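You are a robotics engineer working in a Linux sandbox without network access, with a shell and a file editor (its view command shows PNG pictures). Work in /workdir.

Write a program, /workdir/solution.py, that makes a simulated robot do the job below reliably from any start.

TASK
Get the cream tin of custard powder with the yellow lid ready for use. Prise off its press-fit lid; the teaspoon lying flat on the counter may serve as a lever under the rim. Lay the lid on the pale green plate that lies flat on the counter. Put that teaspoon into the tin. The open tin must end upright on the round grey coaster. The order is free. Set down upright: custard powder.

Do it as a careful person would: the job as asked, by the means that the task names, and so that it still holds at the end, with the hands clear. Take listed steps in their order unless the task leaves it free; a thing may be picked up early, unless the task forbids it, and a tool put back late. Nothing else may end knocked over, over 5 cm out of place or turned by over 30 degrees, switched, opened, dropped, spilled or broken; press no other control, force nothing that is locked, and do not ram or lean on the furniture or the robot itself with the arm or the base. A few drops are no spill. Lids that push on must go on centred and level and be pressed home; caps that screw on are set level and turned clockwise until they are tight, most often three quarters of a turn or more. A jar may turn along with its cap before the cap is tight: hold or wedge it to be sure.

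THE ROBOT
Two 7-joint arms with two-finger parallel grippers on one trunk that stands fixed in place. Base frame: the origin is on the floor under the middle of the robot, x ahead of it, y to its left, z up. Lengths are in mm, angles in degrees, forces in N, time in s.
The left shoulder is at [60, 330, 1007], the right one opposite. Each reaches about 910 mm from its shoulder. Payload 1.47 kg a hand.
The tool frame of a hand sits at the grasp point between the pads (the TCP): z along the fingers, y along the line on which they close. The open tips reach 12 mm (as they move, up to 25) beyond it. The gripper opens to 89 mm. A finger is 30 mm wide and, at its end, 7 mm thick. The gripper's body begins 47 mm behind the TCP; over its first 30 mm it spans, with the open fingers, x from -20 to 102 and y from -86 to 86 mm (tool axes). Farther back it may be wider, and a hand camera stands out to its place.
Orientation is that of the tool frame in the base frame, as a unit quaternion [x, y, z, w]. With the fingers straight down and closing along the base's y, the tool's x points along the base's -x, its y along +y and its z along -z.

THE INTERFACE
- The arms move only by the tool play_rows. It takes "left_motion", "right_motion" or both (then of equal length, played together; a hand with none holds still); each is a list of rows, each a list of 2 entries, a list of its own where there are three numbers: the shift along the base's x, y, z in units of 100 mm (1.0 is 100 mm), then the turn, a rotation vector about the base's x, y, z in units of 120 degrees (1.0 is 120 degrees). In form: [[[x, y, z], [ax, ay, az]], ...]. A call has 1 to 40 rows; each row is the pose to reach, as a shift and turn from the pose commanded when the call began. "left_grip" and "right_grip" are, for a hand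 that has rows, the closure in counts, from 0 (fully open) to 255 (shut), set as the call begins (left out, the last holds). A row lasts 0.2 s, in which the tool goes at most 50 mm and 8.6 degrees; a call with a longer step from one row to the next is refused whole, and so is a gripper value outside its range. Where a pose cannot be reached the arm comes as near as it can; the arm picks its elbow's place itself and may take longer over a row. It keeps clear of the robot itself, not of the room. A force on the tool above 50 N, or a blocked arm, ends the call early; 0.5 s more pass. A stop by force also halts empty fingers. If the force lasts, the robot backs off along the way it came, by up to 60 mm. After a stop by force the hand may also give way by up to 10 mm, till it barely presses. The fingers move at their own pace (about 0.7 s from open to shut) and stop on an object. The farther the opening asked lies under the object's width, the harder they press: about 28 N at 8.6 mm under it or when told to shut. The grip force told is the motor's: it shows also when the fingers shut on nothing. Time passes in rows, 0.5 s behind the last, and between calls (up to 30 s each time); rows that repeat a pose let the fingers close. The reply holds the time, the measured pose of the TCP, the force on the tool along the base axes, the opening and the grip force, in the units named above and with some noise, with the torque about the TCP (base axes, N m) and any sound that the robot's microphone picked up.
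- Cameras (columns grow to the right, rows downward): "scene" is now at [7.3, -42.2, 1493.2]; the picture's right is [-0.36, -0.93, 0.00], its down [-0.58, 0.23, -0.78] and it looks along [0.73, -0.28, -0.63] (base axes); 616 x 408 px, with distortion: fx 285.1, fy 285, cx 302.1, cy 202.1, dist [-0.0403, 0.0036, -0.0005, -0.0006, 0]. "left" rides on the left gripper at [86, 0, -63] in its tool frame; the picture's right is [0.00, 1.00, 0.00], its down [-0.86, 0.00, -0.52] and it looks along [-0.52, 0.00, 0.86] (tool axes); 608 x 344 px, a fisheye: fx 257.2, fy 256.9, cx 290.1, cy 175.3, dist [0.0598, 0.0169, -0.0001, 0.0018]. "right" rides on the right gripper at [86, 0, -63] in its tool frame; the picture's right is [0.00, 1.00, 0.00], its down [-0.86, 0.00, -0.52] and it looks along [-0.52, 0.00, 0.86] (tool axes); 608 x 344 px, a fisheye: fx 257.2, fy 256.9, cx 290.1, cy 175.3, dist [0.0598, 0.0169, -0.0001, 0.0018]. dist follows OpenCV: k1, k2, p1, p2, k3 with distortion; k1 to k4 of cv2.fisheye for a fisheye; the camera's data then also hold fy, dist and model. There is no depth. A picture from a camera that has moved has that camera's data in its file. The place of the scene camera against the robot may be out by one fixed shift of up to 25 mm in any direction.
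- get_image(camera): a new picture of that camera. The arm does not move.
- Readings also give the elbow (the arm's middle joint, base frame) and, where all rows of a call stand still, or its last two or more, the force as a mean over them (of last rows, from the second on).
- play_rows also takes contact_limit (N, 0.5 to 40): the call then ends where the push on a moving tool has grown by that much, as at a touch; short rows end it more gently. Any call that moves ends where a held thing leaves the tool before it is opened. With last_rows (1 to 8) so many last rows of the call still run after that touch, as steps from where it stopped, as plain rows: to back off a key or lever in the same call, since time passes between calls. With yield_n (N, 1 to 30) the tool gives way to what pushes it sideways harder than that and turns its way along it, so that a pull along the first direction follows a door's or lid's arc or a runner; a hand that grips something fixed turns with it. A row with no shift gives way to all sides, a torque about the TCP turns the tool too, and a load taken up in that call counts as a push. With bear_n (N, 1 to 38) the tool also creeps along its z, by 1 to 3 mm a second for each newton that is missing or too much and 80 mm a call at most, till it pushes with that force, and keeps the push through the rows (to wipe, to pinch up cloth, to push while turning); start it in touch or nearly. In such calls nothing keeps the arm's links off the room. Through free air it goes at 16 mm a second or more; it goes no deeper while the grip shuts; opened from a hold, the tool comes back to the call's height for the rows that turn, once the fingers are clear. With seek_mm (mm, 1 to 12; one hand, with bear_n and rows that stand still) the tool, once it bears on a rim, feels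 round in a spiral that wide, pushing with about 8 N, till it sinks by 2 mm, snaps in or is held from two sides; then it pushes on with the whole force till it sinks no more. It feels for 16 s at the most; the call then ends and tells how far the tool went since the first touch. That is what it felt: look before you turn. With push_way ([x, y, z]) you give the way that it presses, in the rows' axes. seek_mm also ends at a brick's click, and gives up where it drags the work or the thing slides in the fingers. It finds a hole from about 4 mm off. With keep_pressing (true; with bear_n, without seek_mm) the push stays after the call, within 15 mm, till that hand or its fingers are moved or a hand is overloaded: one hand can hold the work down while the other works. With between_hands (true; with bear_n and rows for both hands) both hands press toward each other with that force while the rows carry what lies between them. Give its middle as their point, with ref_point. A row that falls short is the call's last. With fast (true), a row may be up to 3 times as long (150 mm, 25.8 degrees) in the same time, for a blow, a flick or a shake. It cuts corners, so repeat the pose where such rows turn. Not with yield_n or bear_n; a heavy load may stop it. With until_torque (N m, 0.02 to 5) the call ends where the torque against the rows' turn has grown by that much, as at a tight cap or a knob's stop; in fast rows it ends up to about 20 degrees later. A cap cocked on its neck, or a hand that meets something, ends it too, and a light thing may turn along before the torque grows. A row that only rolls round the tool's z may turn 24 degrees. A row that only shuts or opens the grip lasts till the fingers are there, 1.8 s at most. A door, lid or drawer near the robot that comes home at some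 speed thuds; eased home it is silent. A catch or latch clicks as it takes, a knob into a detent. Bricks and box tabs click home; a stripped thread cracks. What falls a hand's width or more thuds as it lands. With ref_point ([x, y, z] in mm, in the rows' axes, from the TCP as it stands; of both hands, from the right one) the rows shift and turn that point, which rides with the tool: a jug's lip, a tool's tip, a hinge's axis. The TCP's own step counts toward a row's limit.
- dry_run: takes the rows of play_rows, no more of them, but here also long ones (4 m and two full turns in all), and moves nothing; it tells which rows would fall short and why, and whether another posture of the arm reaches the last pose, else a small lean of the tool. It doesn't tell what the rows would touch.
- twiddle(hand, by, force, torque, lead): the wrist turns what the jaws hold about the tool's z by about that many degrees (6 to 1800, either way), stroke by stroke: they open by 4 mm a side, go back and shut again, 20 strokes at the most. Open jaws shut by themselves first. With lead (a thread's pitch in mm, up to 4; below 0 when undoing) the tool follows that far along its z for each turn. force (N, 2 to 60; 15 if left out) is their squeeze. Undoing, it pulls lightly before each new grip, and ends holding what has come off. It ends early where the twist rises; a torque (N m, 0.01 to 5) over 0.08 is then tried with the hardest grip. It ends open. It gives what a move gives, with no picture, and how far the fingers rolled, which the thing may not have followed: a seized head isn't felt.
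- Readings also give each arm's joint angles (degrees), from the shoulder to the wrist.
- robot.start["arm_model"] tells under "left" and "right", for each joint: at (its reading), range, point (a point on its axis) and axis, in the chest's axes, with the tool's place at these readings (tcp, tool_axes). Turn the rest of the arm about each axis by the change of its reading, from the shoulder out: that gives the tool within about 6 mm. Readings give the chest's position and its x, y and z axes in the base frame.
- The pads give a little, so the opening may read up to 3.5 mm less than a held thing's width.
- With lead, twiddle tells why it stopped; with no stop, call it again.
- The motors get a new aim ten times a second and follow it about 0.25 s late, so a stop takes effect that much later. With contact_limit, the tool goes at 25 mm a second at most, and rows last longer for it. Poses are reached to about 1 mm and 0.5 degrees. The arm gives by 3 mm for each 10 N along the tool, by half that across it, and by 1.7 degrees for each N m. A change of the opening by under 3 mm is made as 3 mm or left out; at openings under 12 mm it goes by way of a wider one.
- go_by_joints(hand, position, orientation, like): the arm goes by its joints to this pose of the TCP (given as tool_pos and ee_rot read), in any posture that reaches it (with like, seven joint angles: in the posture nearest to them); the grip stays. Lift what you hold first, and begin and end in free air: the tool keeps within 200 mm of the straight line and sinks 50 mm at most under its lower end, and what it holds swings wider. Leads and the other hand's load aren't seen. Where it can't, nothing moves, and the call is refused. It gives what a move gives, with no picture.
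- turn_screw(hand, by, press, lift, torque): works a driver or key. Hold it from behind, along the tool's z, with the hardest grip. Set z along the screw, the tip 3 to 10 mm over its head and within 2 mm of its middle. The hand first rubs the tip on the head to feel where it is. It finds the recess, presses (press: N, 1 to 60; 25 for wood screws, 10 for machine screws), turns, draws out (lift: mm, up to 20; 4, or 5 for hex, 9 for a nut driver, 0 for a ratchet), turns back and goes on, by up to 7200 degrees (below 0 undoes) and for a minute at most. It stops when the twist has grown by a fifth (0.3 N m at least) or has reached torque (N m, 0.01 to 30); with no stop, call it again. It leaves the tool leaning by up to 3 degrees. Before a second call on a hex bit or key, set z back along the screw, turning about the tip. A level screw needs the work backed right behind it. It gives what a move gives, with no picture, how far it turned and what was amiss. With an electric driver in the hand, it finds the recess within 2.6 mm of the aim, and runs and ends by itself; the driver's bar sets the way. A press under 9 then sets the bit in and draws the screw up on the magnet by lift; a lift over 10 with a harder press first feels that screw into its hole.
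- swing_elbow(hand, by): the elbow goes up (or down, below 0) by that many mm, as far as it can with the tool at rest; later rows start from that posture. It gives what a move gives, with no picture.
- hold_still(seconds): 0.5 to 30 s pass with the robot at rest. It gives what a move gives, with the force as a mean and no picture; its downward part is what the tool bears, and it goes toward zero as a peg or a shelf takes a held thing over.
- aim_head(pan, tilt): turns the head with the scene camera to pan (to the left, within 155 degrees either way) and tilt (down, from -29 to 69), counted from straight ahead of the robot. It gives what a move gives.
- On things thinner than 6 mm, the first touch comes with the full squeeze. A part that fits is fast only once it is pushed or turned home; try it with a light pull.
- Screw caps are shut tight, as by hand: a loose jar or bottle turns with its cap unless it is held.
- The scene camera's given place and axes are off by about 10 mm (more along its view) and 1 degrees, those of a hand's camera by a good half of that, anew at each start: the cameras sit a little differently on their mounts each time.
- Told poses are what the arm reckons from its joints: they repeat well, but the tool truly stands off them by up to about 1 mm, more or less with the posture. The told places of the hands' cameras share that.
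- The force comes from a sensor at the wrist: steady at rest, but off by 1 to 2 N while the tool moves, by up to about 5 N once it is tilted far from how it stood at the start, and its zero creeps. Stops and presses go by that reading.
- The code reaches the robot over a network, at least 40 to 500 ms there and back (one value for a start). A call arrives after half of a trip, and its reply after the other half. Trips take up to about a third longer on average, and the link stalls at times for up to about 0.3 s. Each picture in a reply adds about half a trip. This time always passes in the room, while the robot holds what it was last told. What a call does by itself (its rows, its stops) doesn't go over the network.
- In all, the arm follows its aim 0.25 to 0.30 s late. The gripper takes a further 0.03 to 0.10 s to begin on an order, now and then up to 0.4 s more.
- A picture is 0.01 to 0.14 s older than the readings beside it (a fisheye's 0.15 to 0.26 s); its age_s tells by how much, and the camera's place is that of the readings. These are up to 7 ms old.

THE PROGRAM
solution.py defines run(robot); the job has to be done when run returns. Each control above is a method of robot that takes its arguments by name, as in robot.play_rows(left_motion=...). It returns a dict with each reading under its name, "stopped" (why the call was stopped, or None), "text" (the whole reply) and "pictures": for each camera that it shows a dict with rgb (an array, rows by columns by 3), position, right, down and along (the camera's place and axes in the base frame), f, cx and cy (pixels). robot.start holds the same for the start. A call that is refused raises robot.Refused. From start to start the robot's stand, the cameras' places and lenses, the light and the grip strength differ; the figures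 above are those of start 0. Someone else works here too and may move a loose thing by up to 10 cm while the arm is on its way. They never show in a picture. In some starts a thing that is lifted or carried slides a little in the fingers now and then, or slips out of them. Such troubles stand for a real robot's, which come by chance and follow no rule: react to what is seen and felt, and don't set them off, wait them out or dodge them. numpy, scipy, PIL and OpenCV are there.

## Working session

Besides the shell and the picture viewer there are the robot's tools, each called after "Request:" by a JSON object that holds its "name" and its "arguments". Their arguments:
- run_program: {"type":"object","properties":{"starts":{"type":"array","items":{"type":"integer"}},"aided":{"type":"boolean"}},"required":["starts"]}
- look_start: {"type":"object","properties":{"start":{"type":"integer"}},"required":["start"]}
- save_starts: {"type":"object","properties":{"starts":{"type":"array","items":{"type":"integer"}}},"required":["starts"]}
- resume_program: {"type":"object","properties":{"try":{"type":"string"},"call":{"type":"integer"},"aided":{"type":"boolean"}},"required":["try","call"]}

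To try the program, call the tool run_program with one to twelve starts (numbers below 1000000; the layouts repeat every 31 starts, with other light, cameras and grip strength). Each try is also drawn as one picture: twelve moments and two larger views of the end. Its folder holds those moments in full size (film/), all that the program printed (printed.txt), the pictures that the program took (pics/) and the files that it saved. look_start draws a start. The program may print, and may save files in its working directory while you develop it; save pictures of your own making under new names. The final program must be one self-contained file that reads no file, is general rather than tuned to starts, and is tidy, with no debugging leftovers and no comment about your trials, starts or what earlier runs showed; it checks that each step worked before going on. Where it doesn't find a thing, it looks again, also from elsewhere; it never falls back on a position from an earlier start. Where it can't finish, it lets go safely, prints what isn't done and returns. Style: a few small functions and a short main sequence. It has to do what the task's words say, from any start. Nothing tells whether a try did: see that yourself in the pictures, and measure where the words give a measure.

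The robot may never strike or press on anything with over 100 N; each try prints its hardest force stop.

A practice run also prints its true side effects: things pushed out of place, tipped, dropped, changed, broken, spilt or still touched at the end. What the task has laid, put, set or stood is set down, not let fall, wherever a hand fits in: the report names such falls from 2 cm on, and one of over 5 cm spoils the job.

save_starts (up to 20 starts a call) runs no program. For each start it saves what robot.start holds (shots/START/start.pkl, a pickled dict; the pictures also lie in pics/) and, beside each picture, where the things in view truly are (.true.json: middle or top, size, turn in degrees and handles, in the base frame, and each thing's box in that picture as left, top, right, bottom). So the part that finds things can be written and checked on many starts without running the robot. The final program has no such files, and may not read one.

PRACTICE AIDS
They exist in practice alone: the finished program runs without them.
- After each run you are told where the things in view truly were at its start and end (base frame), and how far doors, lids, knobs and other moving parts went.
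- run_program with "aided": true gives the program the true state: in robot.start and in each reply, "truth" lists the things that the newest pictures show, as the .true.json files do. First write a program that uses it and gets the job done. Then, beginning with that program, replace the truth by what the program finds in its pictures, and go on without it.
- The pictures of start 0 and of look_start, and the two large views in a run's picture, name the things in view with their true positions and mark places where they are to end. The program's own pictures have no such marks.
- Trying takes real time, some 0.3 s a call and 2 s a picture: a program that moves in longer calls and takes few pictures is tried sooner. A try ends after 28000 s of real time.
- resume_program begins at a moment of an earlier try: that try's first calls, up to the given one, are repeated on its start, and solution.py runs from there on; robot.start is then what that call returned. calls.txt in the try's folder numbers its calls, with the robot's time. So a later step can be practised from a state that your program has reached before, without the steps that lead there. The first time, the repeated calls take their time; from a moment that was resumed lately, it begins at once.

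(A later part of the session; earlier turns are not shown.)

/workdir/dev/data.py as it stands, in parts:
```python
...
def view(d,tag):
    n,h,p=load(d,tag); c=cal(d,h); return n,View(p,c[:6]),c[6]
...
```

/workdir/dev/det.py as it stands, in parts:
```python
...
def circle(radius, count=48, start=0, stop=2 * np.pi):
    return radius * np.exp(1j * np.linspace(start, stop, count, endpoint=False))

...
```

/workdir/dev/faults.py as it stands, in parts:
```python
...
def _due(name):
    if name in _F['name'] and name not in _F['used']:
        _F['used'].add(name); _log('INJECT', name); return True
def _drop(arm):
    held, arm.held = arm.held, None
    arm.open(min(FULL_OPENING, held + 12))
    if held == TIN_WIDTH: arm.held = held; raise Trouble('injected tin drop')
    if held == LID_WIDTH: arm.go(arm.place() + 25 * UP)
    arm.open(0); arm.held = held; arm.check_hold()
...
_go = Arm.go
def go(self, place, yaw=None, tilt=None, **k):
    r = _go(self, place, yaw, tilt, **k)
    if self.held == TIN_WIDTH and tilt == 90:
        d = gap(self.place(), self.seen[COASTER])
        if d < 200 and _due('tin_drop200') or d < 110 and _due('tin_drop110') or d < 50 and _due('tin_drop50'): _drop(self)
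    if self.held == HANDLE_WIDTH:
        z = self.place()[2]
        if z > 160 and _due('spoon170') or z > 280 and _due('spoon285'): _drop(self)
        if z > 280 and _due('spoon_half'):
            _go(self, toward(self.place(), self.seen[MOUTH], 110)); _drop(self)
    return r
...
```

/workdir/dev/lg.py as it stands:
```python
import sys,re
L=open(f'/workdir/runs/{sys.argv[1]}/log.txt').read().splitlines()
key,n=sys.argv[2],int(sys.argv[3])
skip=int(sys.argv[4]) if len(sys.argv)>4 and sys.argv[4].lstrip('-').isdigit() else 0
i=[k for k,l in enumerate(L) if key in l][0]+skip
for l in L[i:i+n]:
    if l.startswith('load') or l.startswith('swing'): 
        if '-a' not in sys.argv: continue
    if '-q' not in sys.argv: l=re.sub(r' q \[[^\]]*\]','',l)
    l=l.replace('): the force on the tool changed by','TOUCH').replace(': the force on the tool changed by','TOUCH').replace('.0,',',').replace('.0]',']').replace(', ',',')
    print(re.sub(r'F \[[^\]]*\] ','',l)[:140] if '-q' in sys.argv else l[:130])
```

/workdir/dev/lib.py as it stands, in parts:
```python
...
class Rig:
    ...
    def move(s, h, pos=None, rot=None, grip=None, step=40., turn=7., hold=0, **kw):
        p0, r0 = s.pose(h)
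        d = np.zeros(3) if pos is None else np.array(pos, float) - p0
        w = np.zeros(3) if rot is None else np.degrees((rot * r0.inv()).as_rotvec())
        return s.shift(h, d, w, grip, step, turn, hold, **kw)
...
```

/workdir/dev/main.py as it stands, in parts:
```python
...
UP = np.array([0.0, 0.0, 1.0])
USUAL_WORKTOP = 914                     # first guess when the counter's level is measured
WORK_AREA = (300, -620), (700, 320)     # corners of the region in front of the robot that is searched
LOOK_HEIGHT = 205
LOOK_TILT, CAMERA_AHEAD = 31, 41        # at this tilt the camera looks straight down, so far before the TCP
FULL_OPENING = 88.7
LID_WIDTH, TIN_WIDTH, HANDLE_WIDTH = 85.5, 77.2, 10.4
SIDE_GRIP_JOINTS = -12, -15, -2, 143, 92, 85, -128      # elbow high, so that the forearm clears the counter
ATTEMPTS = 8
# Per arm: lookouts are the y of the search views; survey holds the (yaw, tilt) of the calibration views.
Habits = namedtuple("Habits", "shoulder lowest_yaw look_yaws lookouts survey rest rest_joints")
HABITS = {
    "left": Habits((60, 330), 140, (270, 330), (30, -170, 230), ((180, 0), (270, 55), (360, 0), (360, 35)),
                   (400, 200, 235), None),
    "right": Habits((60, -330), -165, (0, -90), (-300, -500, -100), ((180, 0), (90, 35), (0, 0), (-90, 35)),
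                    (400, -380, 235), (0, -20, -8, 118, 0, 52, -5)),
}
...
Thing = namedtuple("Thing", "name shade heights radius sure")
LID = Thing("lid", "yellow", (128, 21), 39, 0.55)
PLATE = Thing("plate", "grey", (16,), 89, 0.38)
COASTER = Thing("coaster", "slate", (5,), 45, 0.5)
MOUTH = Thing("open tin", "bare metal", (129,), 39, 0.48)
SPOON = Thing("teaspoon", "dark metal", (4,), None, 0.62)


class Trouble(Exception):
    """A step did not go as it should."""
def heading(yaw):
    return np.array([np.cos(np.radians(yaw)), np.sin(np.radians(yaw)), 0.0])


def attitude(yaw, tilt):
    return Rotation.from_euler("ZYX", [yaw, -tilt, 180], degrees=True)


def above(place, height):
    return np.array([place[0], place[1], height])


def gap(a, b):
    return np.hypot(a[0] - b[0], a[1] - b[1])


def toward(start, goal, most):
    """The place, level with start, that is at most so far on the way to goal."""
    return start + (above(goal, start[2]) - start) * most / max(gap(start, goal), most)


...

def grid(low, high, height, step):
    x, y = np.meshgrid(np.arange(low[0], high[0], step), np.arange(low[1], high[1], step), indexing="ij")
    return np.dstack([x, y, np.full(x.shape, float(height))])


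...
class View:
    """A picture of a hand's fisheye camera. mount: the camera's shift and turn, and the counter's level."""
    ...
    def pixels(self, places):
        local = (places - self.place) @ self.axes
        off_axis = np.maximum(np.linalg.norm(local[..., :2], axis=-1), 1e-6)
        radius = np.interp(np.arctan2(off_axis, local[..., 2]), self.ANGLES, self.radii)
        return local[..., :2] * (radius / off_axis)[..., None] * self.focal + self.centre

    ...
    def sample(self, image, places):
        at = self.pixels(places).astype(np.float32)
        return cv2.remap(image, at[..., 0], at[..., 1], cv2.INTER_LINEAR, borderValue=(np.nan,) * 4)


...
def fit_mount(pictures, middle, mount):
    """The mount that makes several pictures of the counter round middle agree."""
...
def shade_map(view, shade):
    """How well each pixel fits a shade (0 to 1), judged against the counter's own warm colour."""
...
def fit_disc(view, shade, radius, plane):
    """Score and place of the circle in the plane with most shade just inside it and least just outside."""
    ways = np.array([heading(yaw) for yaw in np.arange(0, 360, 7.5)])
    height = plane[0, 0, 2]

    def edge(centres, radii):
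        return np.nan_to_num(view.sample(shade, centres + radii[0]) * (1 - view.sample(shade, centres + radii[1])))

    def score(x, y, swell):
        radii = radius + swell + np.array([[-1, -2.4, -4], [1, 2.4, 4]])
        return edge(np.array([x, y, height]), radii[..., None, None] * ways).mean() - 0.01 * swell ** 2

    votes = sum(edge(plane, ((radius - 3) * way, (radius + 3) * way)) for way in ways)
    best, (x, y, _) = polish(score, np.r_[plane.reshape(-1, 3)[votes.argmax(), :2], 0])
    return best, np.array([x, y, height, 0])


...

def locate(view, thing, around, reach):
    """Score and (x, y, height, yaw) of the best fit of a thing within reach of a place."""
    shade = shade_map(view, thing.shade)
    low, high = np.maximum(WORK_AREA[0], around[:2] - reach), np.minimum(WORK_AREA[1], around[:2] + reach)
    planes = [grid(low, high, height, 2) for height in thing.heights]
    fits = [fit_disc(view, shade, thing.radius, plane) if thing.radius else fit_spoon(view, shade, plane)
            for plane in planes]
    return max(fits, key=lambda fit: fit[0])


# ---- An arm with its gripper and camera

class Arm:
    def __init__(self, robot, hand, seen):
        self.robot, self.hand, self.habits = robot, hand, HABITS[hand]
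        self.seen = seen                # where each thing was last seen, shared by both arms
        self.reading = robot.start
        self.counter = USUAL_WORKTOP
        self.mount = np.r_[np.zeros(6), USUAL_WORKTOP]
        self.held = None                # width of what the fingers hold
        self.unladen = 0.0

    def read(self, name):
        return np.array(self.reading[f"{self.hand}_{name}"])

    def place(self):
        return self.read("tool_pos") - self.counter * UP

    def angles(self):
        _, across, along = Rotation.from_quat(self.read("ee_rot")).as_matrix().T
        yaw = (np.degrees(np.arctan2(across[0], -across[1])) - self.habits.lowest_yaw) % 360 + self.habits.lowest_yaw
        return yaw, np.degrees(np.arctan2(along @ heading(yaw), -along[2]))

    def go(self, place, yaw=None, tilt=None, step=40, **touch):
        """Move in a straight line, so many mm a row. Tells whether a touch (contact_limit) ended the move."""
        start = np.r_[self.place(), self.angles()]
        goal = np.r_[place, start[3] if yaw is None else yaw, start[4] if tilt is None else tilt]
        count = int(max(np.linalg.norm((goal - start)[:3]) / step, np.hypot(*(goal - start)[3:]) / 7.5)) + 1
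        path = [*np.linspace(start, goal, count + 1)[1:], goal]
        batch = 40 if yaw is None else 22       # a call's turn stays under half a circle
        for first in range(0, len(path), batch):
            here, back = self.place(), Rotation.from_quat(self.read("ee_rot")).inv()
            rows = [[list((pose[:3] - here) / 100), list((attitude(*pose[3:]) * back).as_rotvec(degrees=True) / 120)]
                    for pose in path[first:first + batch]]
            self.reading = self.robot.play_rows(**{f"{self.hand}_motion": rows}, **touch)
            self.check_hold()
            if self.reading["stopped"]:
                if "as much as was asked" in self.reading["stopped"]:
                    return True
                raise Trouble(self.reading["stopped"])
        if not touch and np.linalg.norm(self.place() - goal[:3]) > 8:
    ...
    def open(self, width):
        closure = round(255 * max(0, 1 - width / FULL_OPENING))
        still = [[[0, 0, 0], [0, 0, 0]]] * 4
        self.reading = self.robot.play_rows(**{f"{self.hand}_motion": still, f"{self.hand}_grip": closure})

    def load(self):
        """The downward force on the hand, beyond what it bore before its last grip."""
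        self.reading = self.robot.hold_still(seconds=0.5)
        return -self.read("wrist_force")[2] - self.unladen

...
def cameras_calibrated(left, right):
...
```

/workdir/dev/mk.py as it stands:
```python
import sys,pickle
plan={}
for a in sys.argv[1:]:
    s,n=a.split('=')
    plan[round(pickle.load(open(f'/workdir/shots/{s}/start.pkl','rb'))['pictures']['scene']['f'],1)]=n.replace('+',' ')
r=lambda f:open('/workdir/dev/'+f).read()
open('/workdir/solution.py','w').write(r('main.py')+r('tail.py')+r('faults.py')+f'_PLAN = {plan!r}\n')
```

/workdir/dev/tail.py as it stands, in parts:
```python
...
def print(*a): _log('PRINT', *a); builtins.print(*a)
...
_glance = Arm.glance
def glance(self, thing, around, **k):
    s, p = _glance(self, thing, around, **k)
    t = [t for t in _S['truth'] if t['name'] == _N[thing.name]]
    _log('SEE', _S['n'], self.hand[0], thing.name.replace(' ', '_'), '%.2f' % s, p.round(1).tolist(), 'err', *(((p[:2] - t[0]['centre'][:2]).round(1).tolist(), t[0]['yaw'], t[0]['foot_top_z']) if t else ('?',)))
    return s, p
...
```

```bash
cd /workdir && cat > dev/t14.py <<'E'
import sys,glob,pickle,re,numpy as np,cv2
sys.path.insert(0,'dev'); import main as M
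def pics(pat,key):
    for d in sorted(glob.glob(f'runs/{pat}*')):
        for l in open(d+'/log.txt'):
            if l.startswith('SEE') and key in l:
                n=int(l.split()[1]); p=pickle.load(open(f'{d}/p_{n:03d}.pkl','rb')); h='left' if l.split()[2]=='l' else 'right'
                yield d[5:],n,p,M.View(p['pictures'][h],p['mount']),float(l.split()[4])
def tr(p,name):
    t=[t for t in p['truth'] if t['name']==name]
    return np.array(t[0]['centre']) if t else None
if __name__=='__main__':
  rows=[]
  for d,n,p,v,s in pics('01[45]',' r coaster'):
    tin,co=tr(p,'custard powder tin'),tr(p,'slate coaster')
    if tin is None or M.gap(tin,v.place)>130: continue
    logs=np.log(cv2.GaussianBlur(v.rgb.astype(np.float32),(0,0),.7)+12)
    tones=np.dstack([logs[...,0]-logs[...,1],logs[...,1]-logs[...,2],logs.mean(2)])
    below=v.sample(tones,M.grid(v.place[:2]-160,v.place[:2]+160,0,5)).reshape(-1,3)
    c=np.median(below[below[:,0]>=np.nanpercentile(below[:,0],40)],axis=0)
    sh=M.shade_map(v,'slate').astype(np.float32); L=(tones-c)[...,2].astype(np.float32)
    ways=np.array([M.heading(y) for y in range(0,360,4)])
    def st(pl):
        w,l=v.sample(sh,pl).ravel(),v.sample(L,pl).ravel(); k=w>.5
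        return '%.2f'%k.mean(), (np.percentile(l[k],[10,50,90]).round(1).tolist() if k.sum()>3 else '')
    m=st(M.above(tin,129)+np.arange(20,43,2)[:,None,None]*ways)
    cc=st(M.above(co,5)+np.array([41,42.5])[:,None,None]*ways[30:60]) if co is not None and M.gap(co,tin)<15 else ''
    rows.append((d,n,s,m,cc))
  seen={}
  for r in rows:
    seen[r[0]]=seen.get(r[0],0)+1
    if seen[r[0]]<=1: print(*r)
E
python3 dev/t14.py
```

```text
014_start0 29 0.43 ('0.75', [-1.3, -1.1, -0.3]) ('0.88', [-1.0, -0.8, -0.1])
014_start1 29 0.47 ('0.72', [-1.3, -1.1, -0.3]) ('0.88', [-0.7, -0.4, -0.2])
014_start15 29 0.3 ('0.64', [-1.3, -1.0, -0.2]) ('0.42', [0.0, 0.1, 0.3])
014_start16 29 0.47 ('0.84', [-1.2, -0.9, -0.1]) ('0.98', [-0.6, -0.3, -0.0])
014_start17 29 0.4 ('0.76', [-1.5, -1.2, -0.4]) ('0.68', [-0.9, -0.6, -0.3])
014_start18 29 0.45 ('0.71', [-1.4, -1.2, -0.3]) ('0.90', [-0.9, -0.5, -0.2])
014_start19 29 0.4 ('0.70', [-1.3, -1.1, -0.2]) ('0.95', [-0.7, -0.4, -0.0])
014_start20 29 0.3 ('0.62', [-1.4, -1.1, -0.3]) ('0.40', [-0.4, 0.0, 0.2])
014_start21 29 0.45 ('0.71', [-1.4, -1.2, -0.2]) ('0.98', [-0.8, -0.5, -0.2])
014_start22 29 0.42 ('0.77', [-1.4, -1.1, -0.3]) ('1.00', [-0.9, -0.5, -0.2])
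014_start23 29 0.43 ('0.78', [-1.3, -1.1, -0.3]) ('0.97', [-0.8, -0.5, -0.1])
014_start24 29 0.45 ('0.72', [-1.3, -1.0, -0.2]) ('1.00', [-0.8, -0.4, -0.1])
015_start0 43 0.27 ('0.39', [-1.6, -1.0, -0.3]) 
015_start1 23 0.29 ('0.50', [-1.3, -1.2, -0.3]) 
015_start2 61 0.38 ('0.72', [-1.4, -1.0, -0.3]) 
015_start3 86 0.14 ('0.42', [-1.4, -1.2, -0.0]) 
015_start4 45 0.21 ('0.55', [-1.5, -0.7, -0.3]) 
015_start5 82 0.24 ('0.29', [-1.5, -1.0, -0.1]) 
```

```bash
cd /workdir && cat > dev/t15.py <<'E'
import sys; sys.path.insert(0,'dev')
from t14 import *
from multiprocessing import Pool
def job(a):
    d,n,p,v,s=a
    tin,co=tr(p,'custard powder tin'),tr(p,'slate coaster')
    if tin is None or M.gap(tin,v.place)>130: return
    sh=M.shade_map(v,'slate').astype(np.float32)
    rim=[M.above(tin,129)+46*M.heading(y) for y in range(0,360,15)]
    cv2.fillConvexPoly(sh,np.int32(v.pixels(np.array(rim))),np.nan)
    out=[]
    for reach in (40,100):
        low,high=np.maximum(M.WORK_AREA[0],tin[:2]-reach),np.minimum(M.WORK_AREA[1],tin[:2]+reach)
        sc,pl=M.fit_disc(v,sh,45,M.grid(low,high,5,2))
        out.append('%.2f %s'%(sc,(pl[:2]-tin[:2]).round().astype(int).tolist()))
    return d,n,s,None if co is None else (co[:2]-tin[:2]).astype(int).tolist(),*out
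if __name__=='__main__':
    R=[r for r in Pool(8).map(job,list(pics('01[45]',' r coaster'))) if r]
    cnt={}
    for r in R:
        k=(r[0],str(r[3])[:3]); cnt[k]=cnt.get(k,0)+1
        if cnt[k]<=1: print(*r)
E
python3 dev/t15.py
```

```text
014_start0 29 0.43 [-1, -2] 0.39 [-1, 0] 0.39 [-1, 0]
014_start1 29 0.47 [-5, -2] 0.41 [-4, -1] 0.41 [-4, -1]
014_start15 29 0.3 [2, 1] 0.22 [1, 1] 0.22 [1, 1]
014_start16 29 0.47 [-2, 0] 0.43 [0, 0] 0.43 [0, 0]
014_start17 29 0.4 [-3, -3] 0.32 [-1, -2] 0.32 [-1, -2]
014_start18 29 0.45 [-3, -1] 0.37 [-1, 0] 0.37 [-1, 0]
014_start19 29 0.4 [0, 0] 0.32 [0, 0] 0.32 [0, 0]
014_start20 29 0.3 [1, -1] 0.23 [-1, -1] 0.23 [-1, -1]
014_start21 29 0.45 [-2, -2] 0.36 [-1, 0] 0.36 [-1, 0]
014_start22 29 0.42 [-1, -1] 0.35 [0, -1] 0.35 [0, -1]
014_start23 29 0.43 [-3, 0] 0.35 [-2, 0] 0.35 [-2, 0]
014_start24 29 0.45 [-1, 1] 0.38 [0, 0] 0.38 [0, 0]
015_start0 43 0.27 [29, -291] 0.07 [6, 5] 0.11 [-50, -107]
015_start0 49 0.26 [-9, -310] 0.06 [4, 9] 0.06 [4, 9]
015_start0 55 0.22 [-52, -328] 0.04 [5, 4] 0.09 [91, -99]
015_start0 67 0.26 [-76, -353] 0.05 [28, -1] 0.09 [-70, 75]
015_start0 78 0.24 [-85, -396] 0.06 [10, 2] 0.10 [-97, 68]
015_start1 23 0.29 [26, -32] 0.15 [24, -27] 0.15 [24, -27]
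015_start1 29 0.36 [1, -6] 0.29 [0, -4] 0.29 [0, -4]
015_start2 61 0.38 [5, -30] 0.25 [3, -30] 0.25 [3, -30]
015_start2 67 0.25 [2, -1] 0.17 [0, -2] 0.17 [0, -2]
015_start2 122 0.51 [-36, -11] 0.47 [-36, -11] 0.47 [-36, -11]
015_start2 128 0.31 [0, 0] 0.25 [-1, 0] 0.25 [-1, 0]
015_start3 86 0.14 [29, -300] 0.04 [3, 6] 0.06 [83, 97]
015_start3 91 0.27 [19, -92] 0.09 [-32, 32] 0.53 [15, -90]
015_start3 97 0.22 [-13, -95] 0.07 [3, 3] 0.73 [-15, -93]
015_start3 109 0.45 [-2, -2] 0.39 [-3, -1] 0.39 [-3, -1]
015_start4 45 0.21 [28, -299] 0.05 [5, 9] 0.08 [-41, -112]
015_start4 55 0.27 [5, -87] 0.09 [-37, 34] 0.50 [8, -88]
015_start4 60 0.33 [-10, -88] 0.08 [5, 6] 0.58 [-7, -89]
015_start4 66 0.33 [-49, -99] 0.06 [4, 8] 0.79 [-47, -101]
015_start4 72 0.18 [-89, -110] 0.07 [4, 5] 0.76 [-88, -113]
015_start5 82 0.24 [29, -300] 0.03 [0, 12] 0.10 [-46, -104]
015_start5 87 0.27 [30, -300] 0.04 [28, 1] 0.11 [-47, -101]
015_start5 93 0.21 [-13, -315] 0.03 [-2, 18] 0.09 [68, 99]
```

```bash
cd /workdir && grep -n "SEE 1[12][0-9] " runs/015_start2/log.txt | cut -c1-110 | head -3; python3 dev/lg.py 015_start2 "SEE 113 " 30 -q | grep -v "l coaster" | head -30; python3 dev/lg.py 015_start2 "INJECT tin" 12 -q
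```

```text
275:SEE 110 r coaster 0.39 [545.1, -352.9, 5.0, 0.0] err [15.1, -2.9] -90.0 [915.0, 921.0]
276:SEE 111 r coaster 0.16 [371.0, -21.5, 5.0, 0.0] err [-159.0, 328.5] -90.0 [915.0, 921.0]
277:SEE 112 r coaster 0.36 [483.7, -383.7, 5.0, 0.0] err [-46.3, -33.7] -90.0 [915.0, 921.0]
SEE 113 r coaster 0.33 [548.3,-307.1,5,0] err [18.3,42.9] -90.0 [915,921]
SEE 114 r coaster 0.34 [529.1,-352.7,5,0] err [-0.9,-2.7] -90.0 [915,921]
PRINT tin_on_coaster: the right arm falls short
SEE 115 r open_tin 0.69 [526.3,-350.8,129,0] err [-1.7,-1.8] -120.0 [921,1047]
SEE 116 r coaster 0.28 [565.2,-339.5,5,0] err [35.2,10.5] -90.0 [915,921]
SEE 117 l open_tin 0.74 [530.4,-351.2,129,0] err [2.4,-2.2] -120.0 [921,1047]
SEE 118 l open_tin 0.76 [529.4,-350.9,129,0] err [1.4,-1.9] -120.0 [921,1047]
grip r 917.4 [525.6,-354.3,70] [41,90] op 77.2 q [-14,-1,-17,149,105,81,-149]   [-2,0,5] 0
go r 921.0 [525.5,-354.2,108] [40,90] op 77.2 q [-14,-7,-17,148,104,77,-143]   [-2,0,6] 0
go r 922.8 [525.5,-354.3,107.8] [41,90] op 77.2 q [-14,-7,-17,148,104,77,-143]   [-2,0,6] 0
go r 924.2 [561.5,-342.5,108] [37,90] op 77.2 q [-11,-4,-13,145,112,72,-145]   [-2,-0,6] 0
go r 928.6 [561.4,-342.7,69.9] [37,90] op 77.2 q [-11,2,-14,146,114,76,-150] TOUCH  [-2,-0,6] 0
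release r 932.4 [497.2,-391.9,69.8] [37,90] op 88.3 q [-19,-3,-21,151,101,82,-149]  
SEE 121 r open_tin 0.68 [562.8,-341.8,129,0] err [-3.2,-2.8] -125.0 [921,1047]
SEE 122 r coaster 0.51 [529.7,-350.2,5,0] err [-0.3,-0.2] -90.0 [915,921]
SEE 123 l open_tin 0.70 [569,-341.6,129,0] err [3,-2.6] -125.0 [921,1047]
SEE 124 l open_tin 0.70 [568.4,-341,129,0] err [2.4,-2] -125.0 [921,1047]
grip r 969.7 [564.4,-344.6,69.7] [37,90] op 76.8 q [-14,2,-12,145,114,76,-150]   [-1,0,4] 0
go r 973.3 [563.9,-345,107.7] [37,90] op 76.8 q [-13,-4,-11,145,113,72,-145]   [-1,0,5] 0
INJECT tin_drop50
PRINT tin_on_coaster: injected tin drop
go r 570.8 [523,-327.6,58.4] [44,90] op 88.8 q [-16,1,-13,149,105,82,-151]  
release r 574.3 [465.6,-383.9,58.1] [44,90] op 88.8 q [-24,-1,-21,151,91,89,-151]  
SEE 59 r open_tin 0.78 [523.8,-321.1,129,0] err [-1.2,-1.1] -115.0 [921,1047]
SEE 60 r open_tin 0.76 [523.8,-321.2,129,0] err [-1.2,-1.2] -115.0 [921,1047]
SEE 61 r coaster 0.38 [526.9,-350.8,5,0] err [-3.1,-0.8] -90.0 [915,921]
SEE 62 l open_tin 0.71 [526.3,-321.3,129,0] err [1.3,-1.3] -115.0 [921,1047]
SEE 63 l open_tin 0.72 [526.6,-321.7,129,0] err [1.6,-1.7] -115.0 [921,1047]
```

```bash
cd /workdir && sed -n 1,3p runs/015_start2/calls.txt | cut -c1-200; grep -i -m3 "short\|reach" runs/015_start2/calls.txt | cut -c1-400; python3 - <<'E'
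import pickle,sys,numpy as np
sys.path.insert(0,'dev')
for n in range(106,116):
    p=pickle.load(open(f'/workdir/runs/015_start2/p_{n:03d}.pkl','rb')); print(n,p['right_tool_pos'],np.round(p['right_joint angles']).tolist())
E
grep -n "falls short" -A2 runs/015_start2/log.txt | sed -n 1,4p | cut -c1-150
```

```text
1 2.1 s play_rows
2 4.1 s play_rows
3 4.4 s get_image
106 [527.3, -311.0, 1121.5] [-45.0, 7.0, 68.0, 91.0, -35.0, 98.0, 112.0]
107 [428.8, -299.2, 1119.6] [-3.0, -46.0, 7.0, 141.0, 4.0, 53.0, 1.0]
108 [487.3, -350.4, 1121.2] [-5.0, -33.0, 1.0, 134.0, 4.0, 48.0, -5.0]
109 [428.8, -499.9, 1120.6] [-8.0, -37.0, -18.0, 134.0, 2.0, 53.0, -26.0]
110 [487.4, -350.1, 1121.0] [-5.0, -33.0, 1.0, 134.0, 3.0, 48.0, -5.0]
111 [428.6, -100.2, 1120.7] [-3.0, -35.0, 33.0, 129.0, 4.0, 54.0, 28.0]
112 [560.1, -259.4, 1120.3] [-25.0, 24.0, 65.0, 77.0, -48.0, 110.0, 121.0]
113 [483.7, -342.6, 1121.6] [-53.0, -17.0, 59.0, 105.0, -17.0, 87.0, 95.0]
114 [560.4, -459.0, 1120.7] [-56.0, 9.0, 61.0, 91.0, -39.0, 88.0, 98.0]
115 [486.3, -350.0, 1120.2] [-10.0, -33.0, 5.0, 134.0, 7.0, 48.0, -8.0]
225:PRINT spoon_in_tin: the right arm falls short
226-swing r 716.2 [399.8, -379.9, 234.7] [-0.0, 31.0] F [-0.3, 0.6, -0.5] op 88.8 q [-11, -49, -1, 138, 6, 61, -13]  
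227-SEE 76 r open_tin 0.74 [526.7, -350.0, 129.0, 0.0] err [-1.3, -1.0] -120.0 [921.0, 1047.0]
--
```

```bash
cd /workdir && cat > /tmp/exp.py <<'E'

def run(robot):
    seen = {}
    left, right = Arm(robot, "left", seen), Arm(robot, "right", seen)
    cameras_calibrated(left, right)
    def dry(poses):
        here, back = right.place(), Rotation.from_quat(right.read("ee_rot")).inv()
        start = np.r_[here, right.angles()]; path = []
        for p in poses:
            p = np.r_[p[0], p[1:]]; path += list(np.linspace(start, p, 7)[1:]); start = p
        rows = [[list((q[:3] - here) / 100), list((attitude(*q[3:]) * back).as_rotvec(degrees=True) / 120)] for q in path]
        return robot.dry_run(right_motion=rows)
    r = dry([((458, -36, 205), -90, 45)]); print({k: str(v)[:300] for k, v in r.items() if not k.startswith(('left', 'right', 'truth'))})
    r = dry([((458, -236, 205), -90, 45)]); good = r['text']; print(good[:300])
    ok = lambda r: 'short' not in r['text'] or r['text'][:25] == good[:25]
    for yaw in (-120, -105, -90, -75, -60):
        print('direct', yaw)
        for x in (380, 450, 520, 590):
            print('  ', x, ''.join('#' if ok(dry([(np.array([x, y, h]) - 45 * heading(yaw), yaw, 45) for h in (205, 28)])) else '.' for y in range(-440, -39, 40)))
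    for off in (-90, -60, -30, 0, 30, 60, 90):
        print('relay', off, end='  ')
        for x in (380, 480, 580):
            s = ''
            for y in range(-500, 101, 100):
                yaw = np.degrees(np.arctan2(y + 330, x - 60)) + off
                s += '#' if ok(dry([(np.array([x, y, h]), yaw, 20) for h in (170, 28)])) else '.'
            print(x, s, end='  ')
        print()
    try: right.go(np.array([458, -36, 205]), -90, 45)
    except Trouble as t: print(t, right.place(), right.angles(), right.reading['text'][:400])
    try: right.go(np.array([458, -236, 205]), -90, 45)
    except Trouble as t: print(t)
    print(right.place(), right.angles())
E
cat dev/main.py /tmp/exp.py > solution.py
```

```text
(no output)
```

Request:
{"name": "run_program", "arguments": {"starts": [0], "aided": true}}

```text
start 0: the program ran to its end; ended at 128 s after 394 calls; force stops 0; side effects: none; picture: runs/016_start0/film.png
truly, at the start (base frame, mm): custard powder tin middle [500.0, -100.0, 978.0], turned -90.0 degrees; lid middle [500.0, -100.0, 1035.0], turned -90.0 degrees; side plate middle [500.0, 100.0, 924.0], turned -90.0 degrees; slate coaster middle [530.0, -400.0, 918.0], turned -90.0 degrees; teaspoon middle [450.0, -240.0, 918.0], turned -90.0 degrees; dessert spoon middle [648.0, 166.0, 1008.0], turned 92.0 degrees; dessert spoon middle [663.0, 166.0, 1008.0], turned 93.0 degrees; dessert spoon middle [677.0, 166.0, 1008.0], turned 93.0 degrees; small steel bowl middle [722.0, 42.0, 1039.0], turned -67.0 degrees; dessert spoon middle [691.0, 166.0, 1008.0], turned 94.0 degrees; red beaker middle [686.0, 49.0, 968.0], turned -92.0 degrees; red box lid middle [705.0, -60.0, 991.0], turned -90.0 degrees; long red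 box lid middle [710.0, -84.0, 1005.0], turned -90.0 degrees
truly, at the end (base frame, mm): custard powder tin middle [500.0, -100.0, 978.0], turned -90.0 degrees; lid middle [500.0, -100.0, 1035.0], turned -90.0 degrees; side plate middle [500.0, 100.0, 924.0], turned -90.0 degrees; slate coaster middle [530.0, -400.0, 918.0], turned -90.0 degrees; teaspoon middle [450.0, -240.0, 918.0], turned -90.0 degrees; dessert spoon middle [648.0, 166.0, 1008.0], turned 92.0 degrees; dessert spoon middle [663.0, 166.0, 1008.0], turned 93.0 degrees; frosted food box middle [710.0, -128.0, 1005.0], turned -90.0 degrees; dessert spoon middle [677.0, 166.0, 1008.0], turned 93.0 degrees; blender lid middle [760.0, -305.0, 1159.0], turned -98.0 degrees; long red box lid middle [710.0, -84.0, 1005.0], turned -90.0 degrees; dessert spoon middle [691.0, 166.0, 1008.0], turned 94.0 degrees; red box lid middle [705.0, -60.0, 991.0], turned -90.0 degrees; blender jug middle [756.0, -332.0, 1030.0], turned -98.0 degrees; blender beater middle [760.0, -305.0, 951.0], turned to 0.0 degrees (shut 0.0, open 360.0); red beaker middle [686.0, 49.0, 968.0], turned -92.0 degrees
truly, parts that move: blender beater turns from 0 (shut) to 360 (open) degrees: 0 at the start, 0 to 0 on the way, 0 at the end
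{'stopped': 'None', 'text': 'every row is in reach', 'every row is in reach': '', 'pictures': '{}'}
every row is in reach
direct -120
   380 #########..
   450 ########...
   520 #####......
   590 #..........
direct -105
   380 #########..
   450 #########..
   520 #######....
   590 #####......
direct -90
   380 #########..
   450 #########..
   520 #########..
   590 #######....
direct -75
   380 ##########.
   450 #########..
   520 #########..
   590 #########..
direct -60
   380 ###########
   450 ##########.
   520 #########..
   590 ##########.
relay -90  380 #######  480 ######.  580 ######.  
relay -60  380 #######  480 ######.  580 #######  
relay -30  380 #######  480 #######  580 #######  
relay 0  380 #######  480 #######  580 #######  
relay 30  380 #######  480 #######  580 #######  
relay 60  380 #######  480 #######  580 #######  
relay 90  380 #######  480 #######  580 ######.  
[ 457.9        -236.7         204.77199115] (np.float64(-89.87574467411095), np.float64(45.07836437841862))
```

```bash
cd /workdir && cp dev/main.py dev/main_v1.py && python3 - <<'E'
s=open('dev/main.py').read()
def rep(a,b,n=1):
    global s
    assert s.count(a)==n,(a,s.count(a))
    s=s.replace(a,b)
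rep('''(0, -90), (-300, -500, -100)''','''(0, 50), (-300, -500, -100)''')
rep('''(128, 21), 39, 0.55)''','''(128, 21), 39, 0.4)''')
rep('''def attitude(yaw, tilt):''','''def turned_near(yaw, other, period=360):
    return (yaw - other + period / 2) % period - period / 2 + other


def attitude(yaw, tilt):''')
rep('''"shoulder lowest_yaw look_yaws''','''"shoulder middle_yaw look_yaws''')
rep('''Habits((60, 330), 140,''','''Habits((60, 330), 320,''')
rep('''Habits((60, -330), -165,''','''Habits((60, -330), 15,''')
rep('''        yaw = (np.degrees(np.arctan2(across[0], -across[1])) - self.habits.lowest_yaw) % 360 + self.habits.lowest_yaw
''','''        yaw = turned_near(np.degrees(np.arctan2(across[0], -across[1])), self.habits.middle_yaw)
''')
rep('''def toward(start''','''def bearing(start, goal):
    return np.degrees(np.arctan2(goal[1] - start[1], goal[0] - start[0]))


def toward(start''')
rep('''def grid(low''','''def circle(radius):
    return radius * np.array([heading(yaw) for yaw in np.arange(0, 360, 7.5)])


def grid(low''')
rep('''    ways = np.array([heading(yaw) for yaw in np.arange(0, 360, 7.5)])
    height = plane[0, 0, 2]
''','''    ways, height = circle(1), plane[0, 0, 2]
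''')
rep('''def locate(view, thing, around, reach):
    """Score and (x, y, height, yaw) of the best fit of a thing within reach of a place."""
    shade = shade_map(view, thing.shade)
''','''def locate(view, thing, around, reach, mouth):
    """Score and (x, y, height, yaw) of the best fit of a thing within reach of a place."""
    shade = shade_map(view, thing.shade)
    if thing is COASTER and mouth is not None:      # the inside of the open tin looks much like slate
        cv2.fillConvexPoly(shade, np.int32(view.pixels(mouth[:3] + circle(46))), np.nan)
''')
head=s[:s.index('# ---- An arm with its gripper')]
body='''# ---- An arm with its gripper and camera

class Arm:
    def __init__(self, robot, hand, seen):
        self.robot, self.hand, self.habits = robot, hand, HABITS[hand]
        self.seen = seen                # where each thing was last seen, shared by both arms
        self.reading = robot.start
        self.counter = USUAL_WORKTOP
        self.mount = np.r_[np.zeros(6), USUAL_WORKTOP]
        self.held = None                # width of what the fingers hold
        self.lost_hold = False          # whether what they held last has slipped out

    def call(self, control, **arguments):
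        try:
            self.reading = getattr(self.robot, control)(**arguments)
        except self.robot.Refused as refusal:
            raise Trouble(str(refusal)) from refusal

    def read(self, name):
        return np.array(self.reading[f"{self.hand}_{name}"])

    def place(self):
        return self.read("tool_pos") - self.counter * UP

    def angles(self):
        _, across, along = Rotation.from_quat(self.read("ee_rot")).as_matrix().T
        yaw = turned_near(np.degrees(np.arctan2(across[0], -across[1])), self.habits.middle_yaw)
        return yaw, np.degrees(np.arctan2(along @ heading(yaw), -along[2]))

    def go(self, place, yaw=None, tilt=None, step=40, within=8, **touch):
        """Move in a straight line, so many mm a row. Tells whether a touch (contact_limit) ended the move."""
        start = np.r_[self.place(), self.angles()]
        goal = np.r_[place, start[3] if yaw is None else yaw, start[4] if tilt is None else tilt]
        count = int(max(np.linalg.norm((goal - start)[:3]) / step, np.hypot(*(goal - start)[3:]) / 7.5)) + 1
        path = [*np.linspace(start, goal, count + 1)[1:], goal]
        batch = 40 if yaw is None else 22       # a call's turn stays under half a circle
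        for first in range(0, len(path), batch):
            here, back = self.place(), Rotation.from_quat(self.read("ee_rot")).inv()
            rows = [[list((pose[:3] - here) / 100), list((attitude(*pose[3:]) * back).as_rotvec(degrees=True) / 120)]
                    for pose in path[first:first + batch]]
            self.call("play_rows", **{f"{self.hand}_motion": rows}, **touch)
            self.check_hold()
            if self.reading["stopped"]:
                if "as much as was asked" in self.reading["stopped"]:
                    return True
                raise Trouble(self.reading["stopped"])
        if not touch and np.linalg.norm(self.place() - goal[:3]) > within:
            raise Trouble(f"the {self.hand} arm falls short")
        return False

    def swing(self, place, yaw, tilt, joints):
        """Go by the joints, into a posture near the given one."""
        self.call("go_by_joints", hand=self.hand, position=(place + self.counter * UP).tolist(),
                  orientation=attitude(yaw, tilt).as_quat().tolist(), like=list(joints))
        if self.reading["stopped"] or np.abs(self.read("joint angles") - joints).max() > 60:
            raise Trouble(f"the {self.hand} arm did not reach its posture")

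    def rest(self):
        """Go up and out of the other arm's way, with open fingers."""
        if self.held or np.linalg.norm(self.place() - self.habits.rest) < 10:
            return
        self.go(above(self.place(), max(self.place()[2], self.habits.rest[2])), within=np.inf)
        self.open(FULL_OPENING)
        if self.habits.rest_joints:
            self.swing(np.array(self.habits.rest), self.habits.look_yaws[0], LOOK_TILT, self.habits.rest_joints)
        else:
            self.go(self.habits.rest, self.habits.look_yaws[0], LOOK_TILT)

    def open(self, width):
        closure = round(255 * max(0, 1 - width / FULL_OPENING))
        still = [[[0, 0, 0], [0, 0, 0]]] * 4
        self.call("play_rows", **{f"{self.hand}_motion": still, f"{self.hand}_grip": closure})

    def load(self):
        """The downward force on the hand at rest."""
        self.call("hold_still", seconds=0.5)
        return -self.read("wrist_force")[2]

    def grip(self, width):
        self.open(0)
        self.held = width
        self.check_hold()

    def check_hold(self):
        if self.held:
            self.lost_hold = abs(self.read("opening") - self.held) > 4.5
            if self.lost_hold:
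                self.held = None
                raise Trouble(f"the {self.hand} hand does not hold what it should")

    def release(self):
        """Open the fingers a little and draw them back along their length."""
        self.held = None
        self.open(self.read("opening") + 13)
        self.go(self.place() - 80 * attitude(*self.angles()).apply(UP), step=20, within=np.inf)

    def set_down(self):
        """Lower what is held till it touches, and let go of it."""
        lowest = 58 if self.held == TIN_WIDTH else 12
        self.go(above(self.place(), lowest), step=3, contact_limit=3)
        self.release()

    def let_go(self):
        """Put down whatever is held and get clear."""
        with suppress(Trouble):
            if self.held:
                return self.set_down()
        with suppress(Trouble):
            if self.held or self.place()[2] < LOOK_HEIGHT - 10:
                self.release()

    def picture(self):
        return self.robot.get_image(camera=self.hand)["pictures"][self.hand]

    def calibrate(self):
        """Measure the camera's mount and the counter's level from four views of the counter."""
        middle, pictures = np.array([440, self.habits.lookouts[0], 225]), []
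        for yaw, tilt in self.habits.survey:
            self.go(middle - 1.5 * tilt * heading(yaw), yaw, tilt)
            pictures.append(self.picture())
        self.mount = fit_mount(pictures, middle, self.mount)

    def look_at(self, place, yaw, height=LOOK_HEIGHT):
        """Bring the camera over a place, or as near to that as reach and the back of the counter allow."""
        over = above((min(place[0], 590), place[1]), height) - CAMERA_AHEAD * heading(yaw)
        self.go(toward(above(self.habits.shoulder, height), over, 690), yaw, LOOK_TILT, within=np.inf)

    def glance(self, thing, around, reach=150):
        return locate(View(self.picture(), self.mount), thing, np.array(around), reach, self.seen.get(MOUTH))

    def look_round(self, thing, tin, reach):
        """The best fit, from three sides, of a thing that the tin may partly hide."""
        fits = []
        for side in (90, 180, 270):
            self.look_at(tin[:3] + 90 * heading(side), 0)
            fits.append(self.glance(thing, tin, reach))
        return max(fits, key=lambda fit: fit[0])

    def confirm(self, thing, within):
        """Look again from here; the thing has to be where it was."""
        before = self.seen[thing]
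        score, place = self.glance(thing, before)
        if score < thing.sure:
            raise Trouble(f"the {thing.name} is not seen where it was")
        self.seen[thing] = place
        if gap(place, before) > within:
            raise Trouble(f"the {thing.name} has moved")
        return place

    def find(self, thing):
        """Look where the thing was last seen, then all over the counter, till it is seen from above."""
        yaws = self.habits.look_yaws
        aims = [(self.seen[thing], yaw) for yaw in yaws if thing in self.seen]
        aims += [((x, y), yaw) for x, yaw in zip((470, 560), yaws) for y in self.habits.lookouts]
        for aim, yaw in aims:
            for _ in range(3):
                self.look_at(aim, yaw)
                score, place = self.glance(thing, aim)
                if gap(place, aim) < 20 and score >= thing.sure:
                    self.seen[thing] = place
                    return place
                if gap(place, aim) < 20 or score < 0.7 * thing.sure:
                    break
                aim = place
        raise Trouble(f"the {thing.name} is not found")


# ---- The steps

def side_yaw(place):
    """The yaw of a grip from the side that leaves the right wrist room in front of its shoulder."""
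    shoulder = HABITS["right"].shoulder
    far, hand, room = gap(shoulder, place), 335, 322
    return bearing(shoulder, place) + np.degrees(np.arccos(min(1, (far**2 + hand**2 - room**2) / (2 * far * hand))))


def hold_tin(right, tin, look_again):
    """Grip the tin from the side. look_again tells where it stands while the hand draws near."""
    yaw = side_yaw(tin)
    right.swing(above(tin, LOOK_HEIGHT + 10) - 130 * heading(yaw), yaw, 90, SIDE_GRIP_JOINTS)
    right.go(above(look_again(), LOOK_HEIGHT - 20) - 120 * heading(yaw))
    for distance in (90, 55, 5):
        right.go(above(look_again(), 70) - distance * heading(yaw), step=20)
    right.grip(TIN_WIDTH)


def take_lid(left, yaw):
    """Straddle the lid, which only just fits between the fingers, grip its rim and work it upward."""
    lid = left.seen[LID]
    left.go(above(lid, lid[2] + 46) - CAMERA_AHEAD * heading(yaw), yaw, LOOK_TILT)
    lid = left.confirm(LID, within=12)
    unladen = left.load()
    for nudge in (0, 1.5, -1.5, 3, -3):
        place = lid[:3] + 2 * UP + nudge * heading(yaw + 90)
        left.go(place + 30 * UP)
        left.go(place, step=5, contact_limit=5)
        if left.place()[2] < place[2] + 7:
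            break
        left.go(left.place() + 12 * UP)
    else:
        raise Trouble("the fingers do not pass the lid")
    left.grip(LID_WIDTH)
    if left.go(place + 40 * UP, step=2.5, contact_limit=38) or left.load() > unladen + 2:
        left.go(place, step=10, contact_limit=40)
        raise Trouble("the lid does not come off")


def lay_lid(left):
    plate = left.seen[PLATE]
    for _ in range(4):
        left.go(above(plate, left.place()[2]))
        left.go(above(plate, 62))
        score, place = left.glance(PLATE, plate)
        if score >= 0.8 * PLATE.sure and gap(place, plate) < 6:
            return left.set_down()
        plate = left.seen[PLATE] = place if score >= PLATE.sure else left.find(PLATE)
    raise Trouble("the plate does not stay in its place")


def carry_tin(left, right):
    """Carry the tin low, in short stretches; after each, look at the coaster and feel that the tin hangs clear."""
    left.look_at(left.seen[COASTER], 290, LOOK_HEIGHT + 80)
    height = right.place()[2] + 38
    right.go(above(right.place(), height), step=8)
    for _ in range(20):
        tin = right.seen[MOUTH] = np.r_[above(right.place() + 5 * heading(right.angles()[0]), MOUTH.heights[0]), 0]
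        score, place = left.glance(COASTER, left.seen[COASTER])
        if score >= COASTER.sure and gap(place, left.seen[COASTER]) > 10:
            left.seen[COASTER] = place
        coaster = left.seen[COASTER]
        if gap(tin, coaster) < 3:
            return right.set_down()
        if right.go(above(right.place(), height - (18 if gap(tin, coaster) > 90 else 4)), step=4, contact_limit=3):
            raise Trouble("the tin has slid down in the fingers")
        right.go(above(right.place(), height), step=8)
        ahead = toward(above(tin, height), coaster, 55)
        right.go(ahead - 5 * heading(side_yaw(ahead)), side_yaw(ahead), 90, step=20)
    raise Trouble("the coaster does not stay in its place")


def lay_spoon_ready(right, spoon, tin):
    """Move a spoon that lies awkwardly in front of the right arm, with its bowl to the right."""
    yaw = turned_near(spoon[3], bearing(right.habits.shoulder, spoon), 180)
    handle = spoon[:3] - 15 * heading(spoon[3])
    right.go(above(handle, LOOK_HEIGHT - 35), yaw, 20)
    right.open(33)
    right.go(above(handle, 18), step=4, contact_limit=3)
    right.grip(HANDLE_WIDTH)
    right.go(above(handle, LOOK_HEIGHT - 35), step=20)
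    ready = np.array([min(440, tin[0] - 110), -210, LOOK_HEIGHT - 35])
    right.go(ready, turned_near(yaw - spoon[3] - 90, 0), 20)
    right.go(above(ready, 45), step=20)
    right.set_down()
    right.rest()
    right.seen[SPOON] = ready


def take_spoon(right, tin):
    """Pinch the end of the handle, with the fingers leaning toward the bowl."""
    def over_handle(spoon, height):
        return above(spoon, height) - 45 * heading(spoon[3]), turned_near(spoon[3], -90), 45

    spoon = right.find(SPOON)
    wrist = spoon[:3] - 280 * heading(spoon[3])
    if abs(turned_near(spoon[3] + 90, 0)) > 30 or gap(wrist, right.habits.shoulder) > 620:
        lay_spoon_ready(right, spoon, tin)
        spoon = right.find(SPOON)
    right.go(*over_handle(spoon, LOOK_HEIGHT))
    right.open(33)
    for height in (100, 48):
        if right.go(*over_handle(spoon, height), step=5, contact_limit=5):
            raise Trouble("something is in the way of the teaspoon")
        spoon = right.confirm(SPOON, within=15)
    right.go(*over_handle(spoon, 45))
    right.go(*over_handle(spoon, 18), step=2, contact_limit=3)
    right.grip(HANDLE_WIDTH)


def insert_spoon(right, tin):
    """Turn the spoon bowl down and lower it into the tin till it stands on the bottom."""
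    yaw, tilt, clear = -100, -30, 285
    way_back = above(right.place(), clear), *right.angles()
    right.go(right.place() + 30 * UP, step=8)
    right.go(above(right.place(), 170), step=25)
    right.go(toward(way_back[0], tin, 70), yaw, tilt, step=20)
    right.go(above(tin, clear) + 6 * heading(yaw), step=25)
    right.seen[SPOON] = tin
    right.go(above(right.place(), 113), step=4, contact_limit=2.5)
    if right.place()[2] > 190:
        right.seen[SPOON] = way_back[0]
        right.go(above(right.place(), clear))
        right.go(*way_back, step=20)
        raise Trouble("the teaspoon met the rim")
    right.release()


# ---- The goals: each looks, acts if need be, and tells whether the goal is seen to hold

def cameras_calibrated(left, right):
    right.go(HABITS["right"].rest, *HABITS["right"].survey[0])
    for arm in (left, right):
        arm.calibrate()
        arm.rest()
    left.counter = right.counter = (left.mount[6] + right.mount[6]) / 2
    return True


def lid_off_tin(left, right):
    left.rest()
    right.rest()
    right.find(COASTER)
    right.rest()
    left.find(PLATE)
    lid = left.find(LID)
    if lid[2] == LID.heights[0]:
        hold_tin(right, lid, lambda: left.confirm(LID, within=10))
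        right.seen[MOUTH] = left.seen[LID]
        take_lid(left, right.angles()[0] + 180)
        lay_lid(left)
        left.seen[LID] = left.seen[PLATE]
    return True


def tin_on_coaster(left, right):
    left.rest()
    if not right.held:
        right.rest()
        tin = right.find(MOUTH)
        score, coaster = right.look_round(COASTER, tin, reach=90)
        right.seen[COASTER] = coaster if score >= CRESCENT_SURE else right.find(COASTER)
        if gap(tin, right.seen[COASTER]) < 12:
            return True
        right.rest()
        hold_tin(right, tin, lambda: tin)
    carry_tin(left, right)
    return False


def lid_on_plate(left, right):
    left.rest()
    right.rest()
    if gap(left.find(PLATE), left.find(LID)) < 20 and not left.lost_hold:
        return True
    take_lid(left, 270)
    lay_lid(left)
    left.seen[LID] = left.seen[PLATE]
    return False


def spoon_in_tin(left, right):
    left.rest()
    right.rest()
    tin = right.find(MOUTH)
    if SPOON in right.seen and gap(right.seen[SPOON], tin) < 20:
        score, spoon = right.look_round(SPOON, tin, reach=200)
        if score < SPOON.sure:
            return True
        right.seen[SPOON] = spoon
    take_spoon(right, tin)
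    insert_spoon(right, tin)
    return False


def achieve(goal, left, right):
    """Work at a goal till it holds; after any trouble let go, get clear and look afresh."""
    for _ in range(ATTEMPTS):
        try:
            if goal(left, right):
                return True
        except Trouble as trouble:
            print(f"{goal.__name__}: {trouble}")
            left.let_go()
            right.let_go()
    return False


def run(robot):
    seen = {}
    left, right = Arm(robot, "left", seen), Arm(robot, "right", seen)
    goals = lid_off_tin, tin_on_coaster, lid_on_plate, spoon_in_tin, tin_on_coaster
    done = dict.fromkeys(goals, False)
    if achieve(cameras_calibrated, left, right):
        for goal in goals:
            done[goal] = achieve(goal, left, right)
    for arm in (left, right):
        arm.let_go()
        with suppress(Trouble):
            arm.rest()
    missing = [goal.__name__.replace("_", " ") for goal in done if not done[goal]]
    print("Not done: " + ", ".join(missing) if missing else "Done.")
'''
s=head+body
rep('''SPOON = Thing("teaspoon", "dark metal", (4,), None, 0.62)
''','''SPOON = Thing("teaspoon", "dark metal", (4,), None, 0.62)
CRESCENT_SURE = 0.16                    # the score that counts for a coaster on which the tin stands
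''')
open('dev/main.py','w').write(s)
E
python3 -m pyflakes dev/main.py 2>&1 | head; wc -l dev/main.py; awk 'length>120' dev/main.py
```

```text
python3.13: No module named pyflakes
647 dev/main.py
```

```bash
cd /workdir && python3 - <<'E'
s=open('dev/main.py').read()
def rep(a,b,n=1):
    global s
    assert s.count(a)==n,(a,s.count(a))
    s=s.replace(a,b)
rep('''        score, coaster = right.look_round(COASTER, tin, reach=90)
        right.seen[COASTER] = coaster if score >= CRESCENT_SURE else right.find(COASTER)
        if gap(tin, right.seen[COASTER]) < 12:
''','''        if gap(tin, find_coaster(right, tin)) < 12:
''')
rep('''def carry_tin(left''','''def find_coaster(right, tin):
    """Where the coaster lies. With the tin on it, a thin crescent may be all there is to see."""
    if gap(tin, right.seen.get(COASTER, tin)) < 90:
        score, place = right.look_round(COASTER, tin, reach=90)
        if score >= 0.3 * COASTER.sure:
            right.seen[COASTER] = place
            return place
    return right.find(COASTER)


def carry_tin(left''')
rep('''CRESCENT_SURE = 0.16                    # the score that counts for a coaster on which the tin stands
''','')
open('dev/main.py','w').write(s)
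t=open('dev/tail.py').read()
t=t.replace("def glance(self, thing, around, **k):\n    s, p = _glance(self, thing, around, **k)","def glance(self, thing, around, *a, **k):\n    s, p = _glance(self, thing, around, *a, **k)")
open('dev/tail.py','w').write(t)
f=open('dev/faults.py').read()
f=f.replace("_go(self, toward(self.place(), self.seen[MOUTH], 110))","_go(self, toward(self.place(), self.seen[MOUTH], 70))")
f=f.replace("    return r\nArm.go","        if z > 280 and gap(self.place(), self.seen[MOUTH]) < 15 and _due('spoon_over'):\n            self.seen[SPOON] = self.seen[MOUTH]; _go(self, self.place() - 20 * UP); _drop(self)\n    return r\nArm.go")
open('dev/faults.py','w').write(f)
E
python3 dev/mk.py 0=lid_drop100+tin_drop200+spoon170 1=plate_off+coaster40+spoon_over 2=lid_on_tin+tin_drop50+spoon285 3=lid_drop40+coaster90+spoon_half 4=lid_drop70+tin_drop110+beside 5=lid_rim+spoon285 && python3 -c "import solution"
```

```text
(no output)
```

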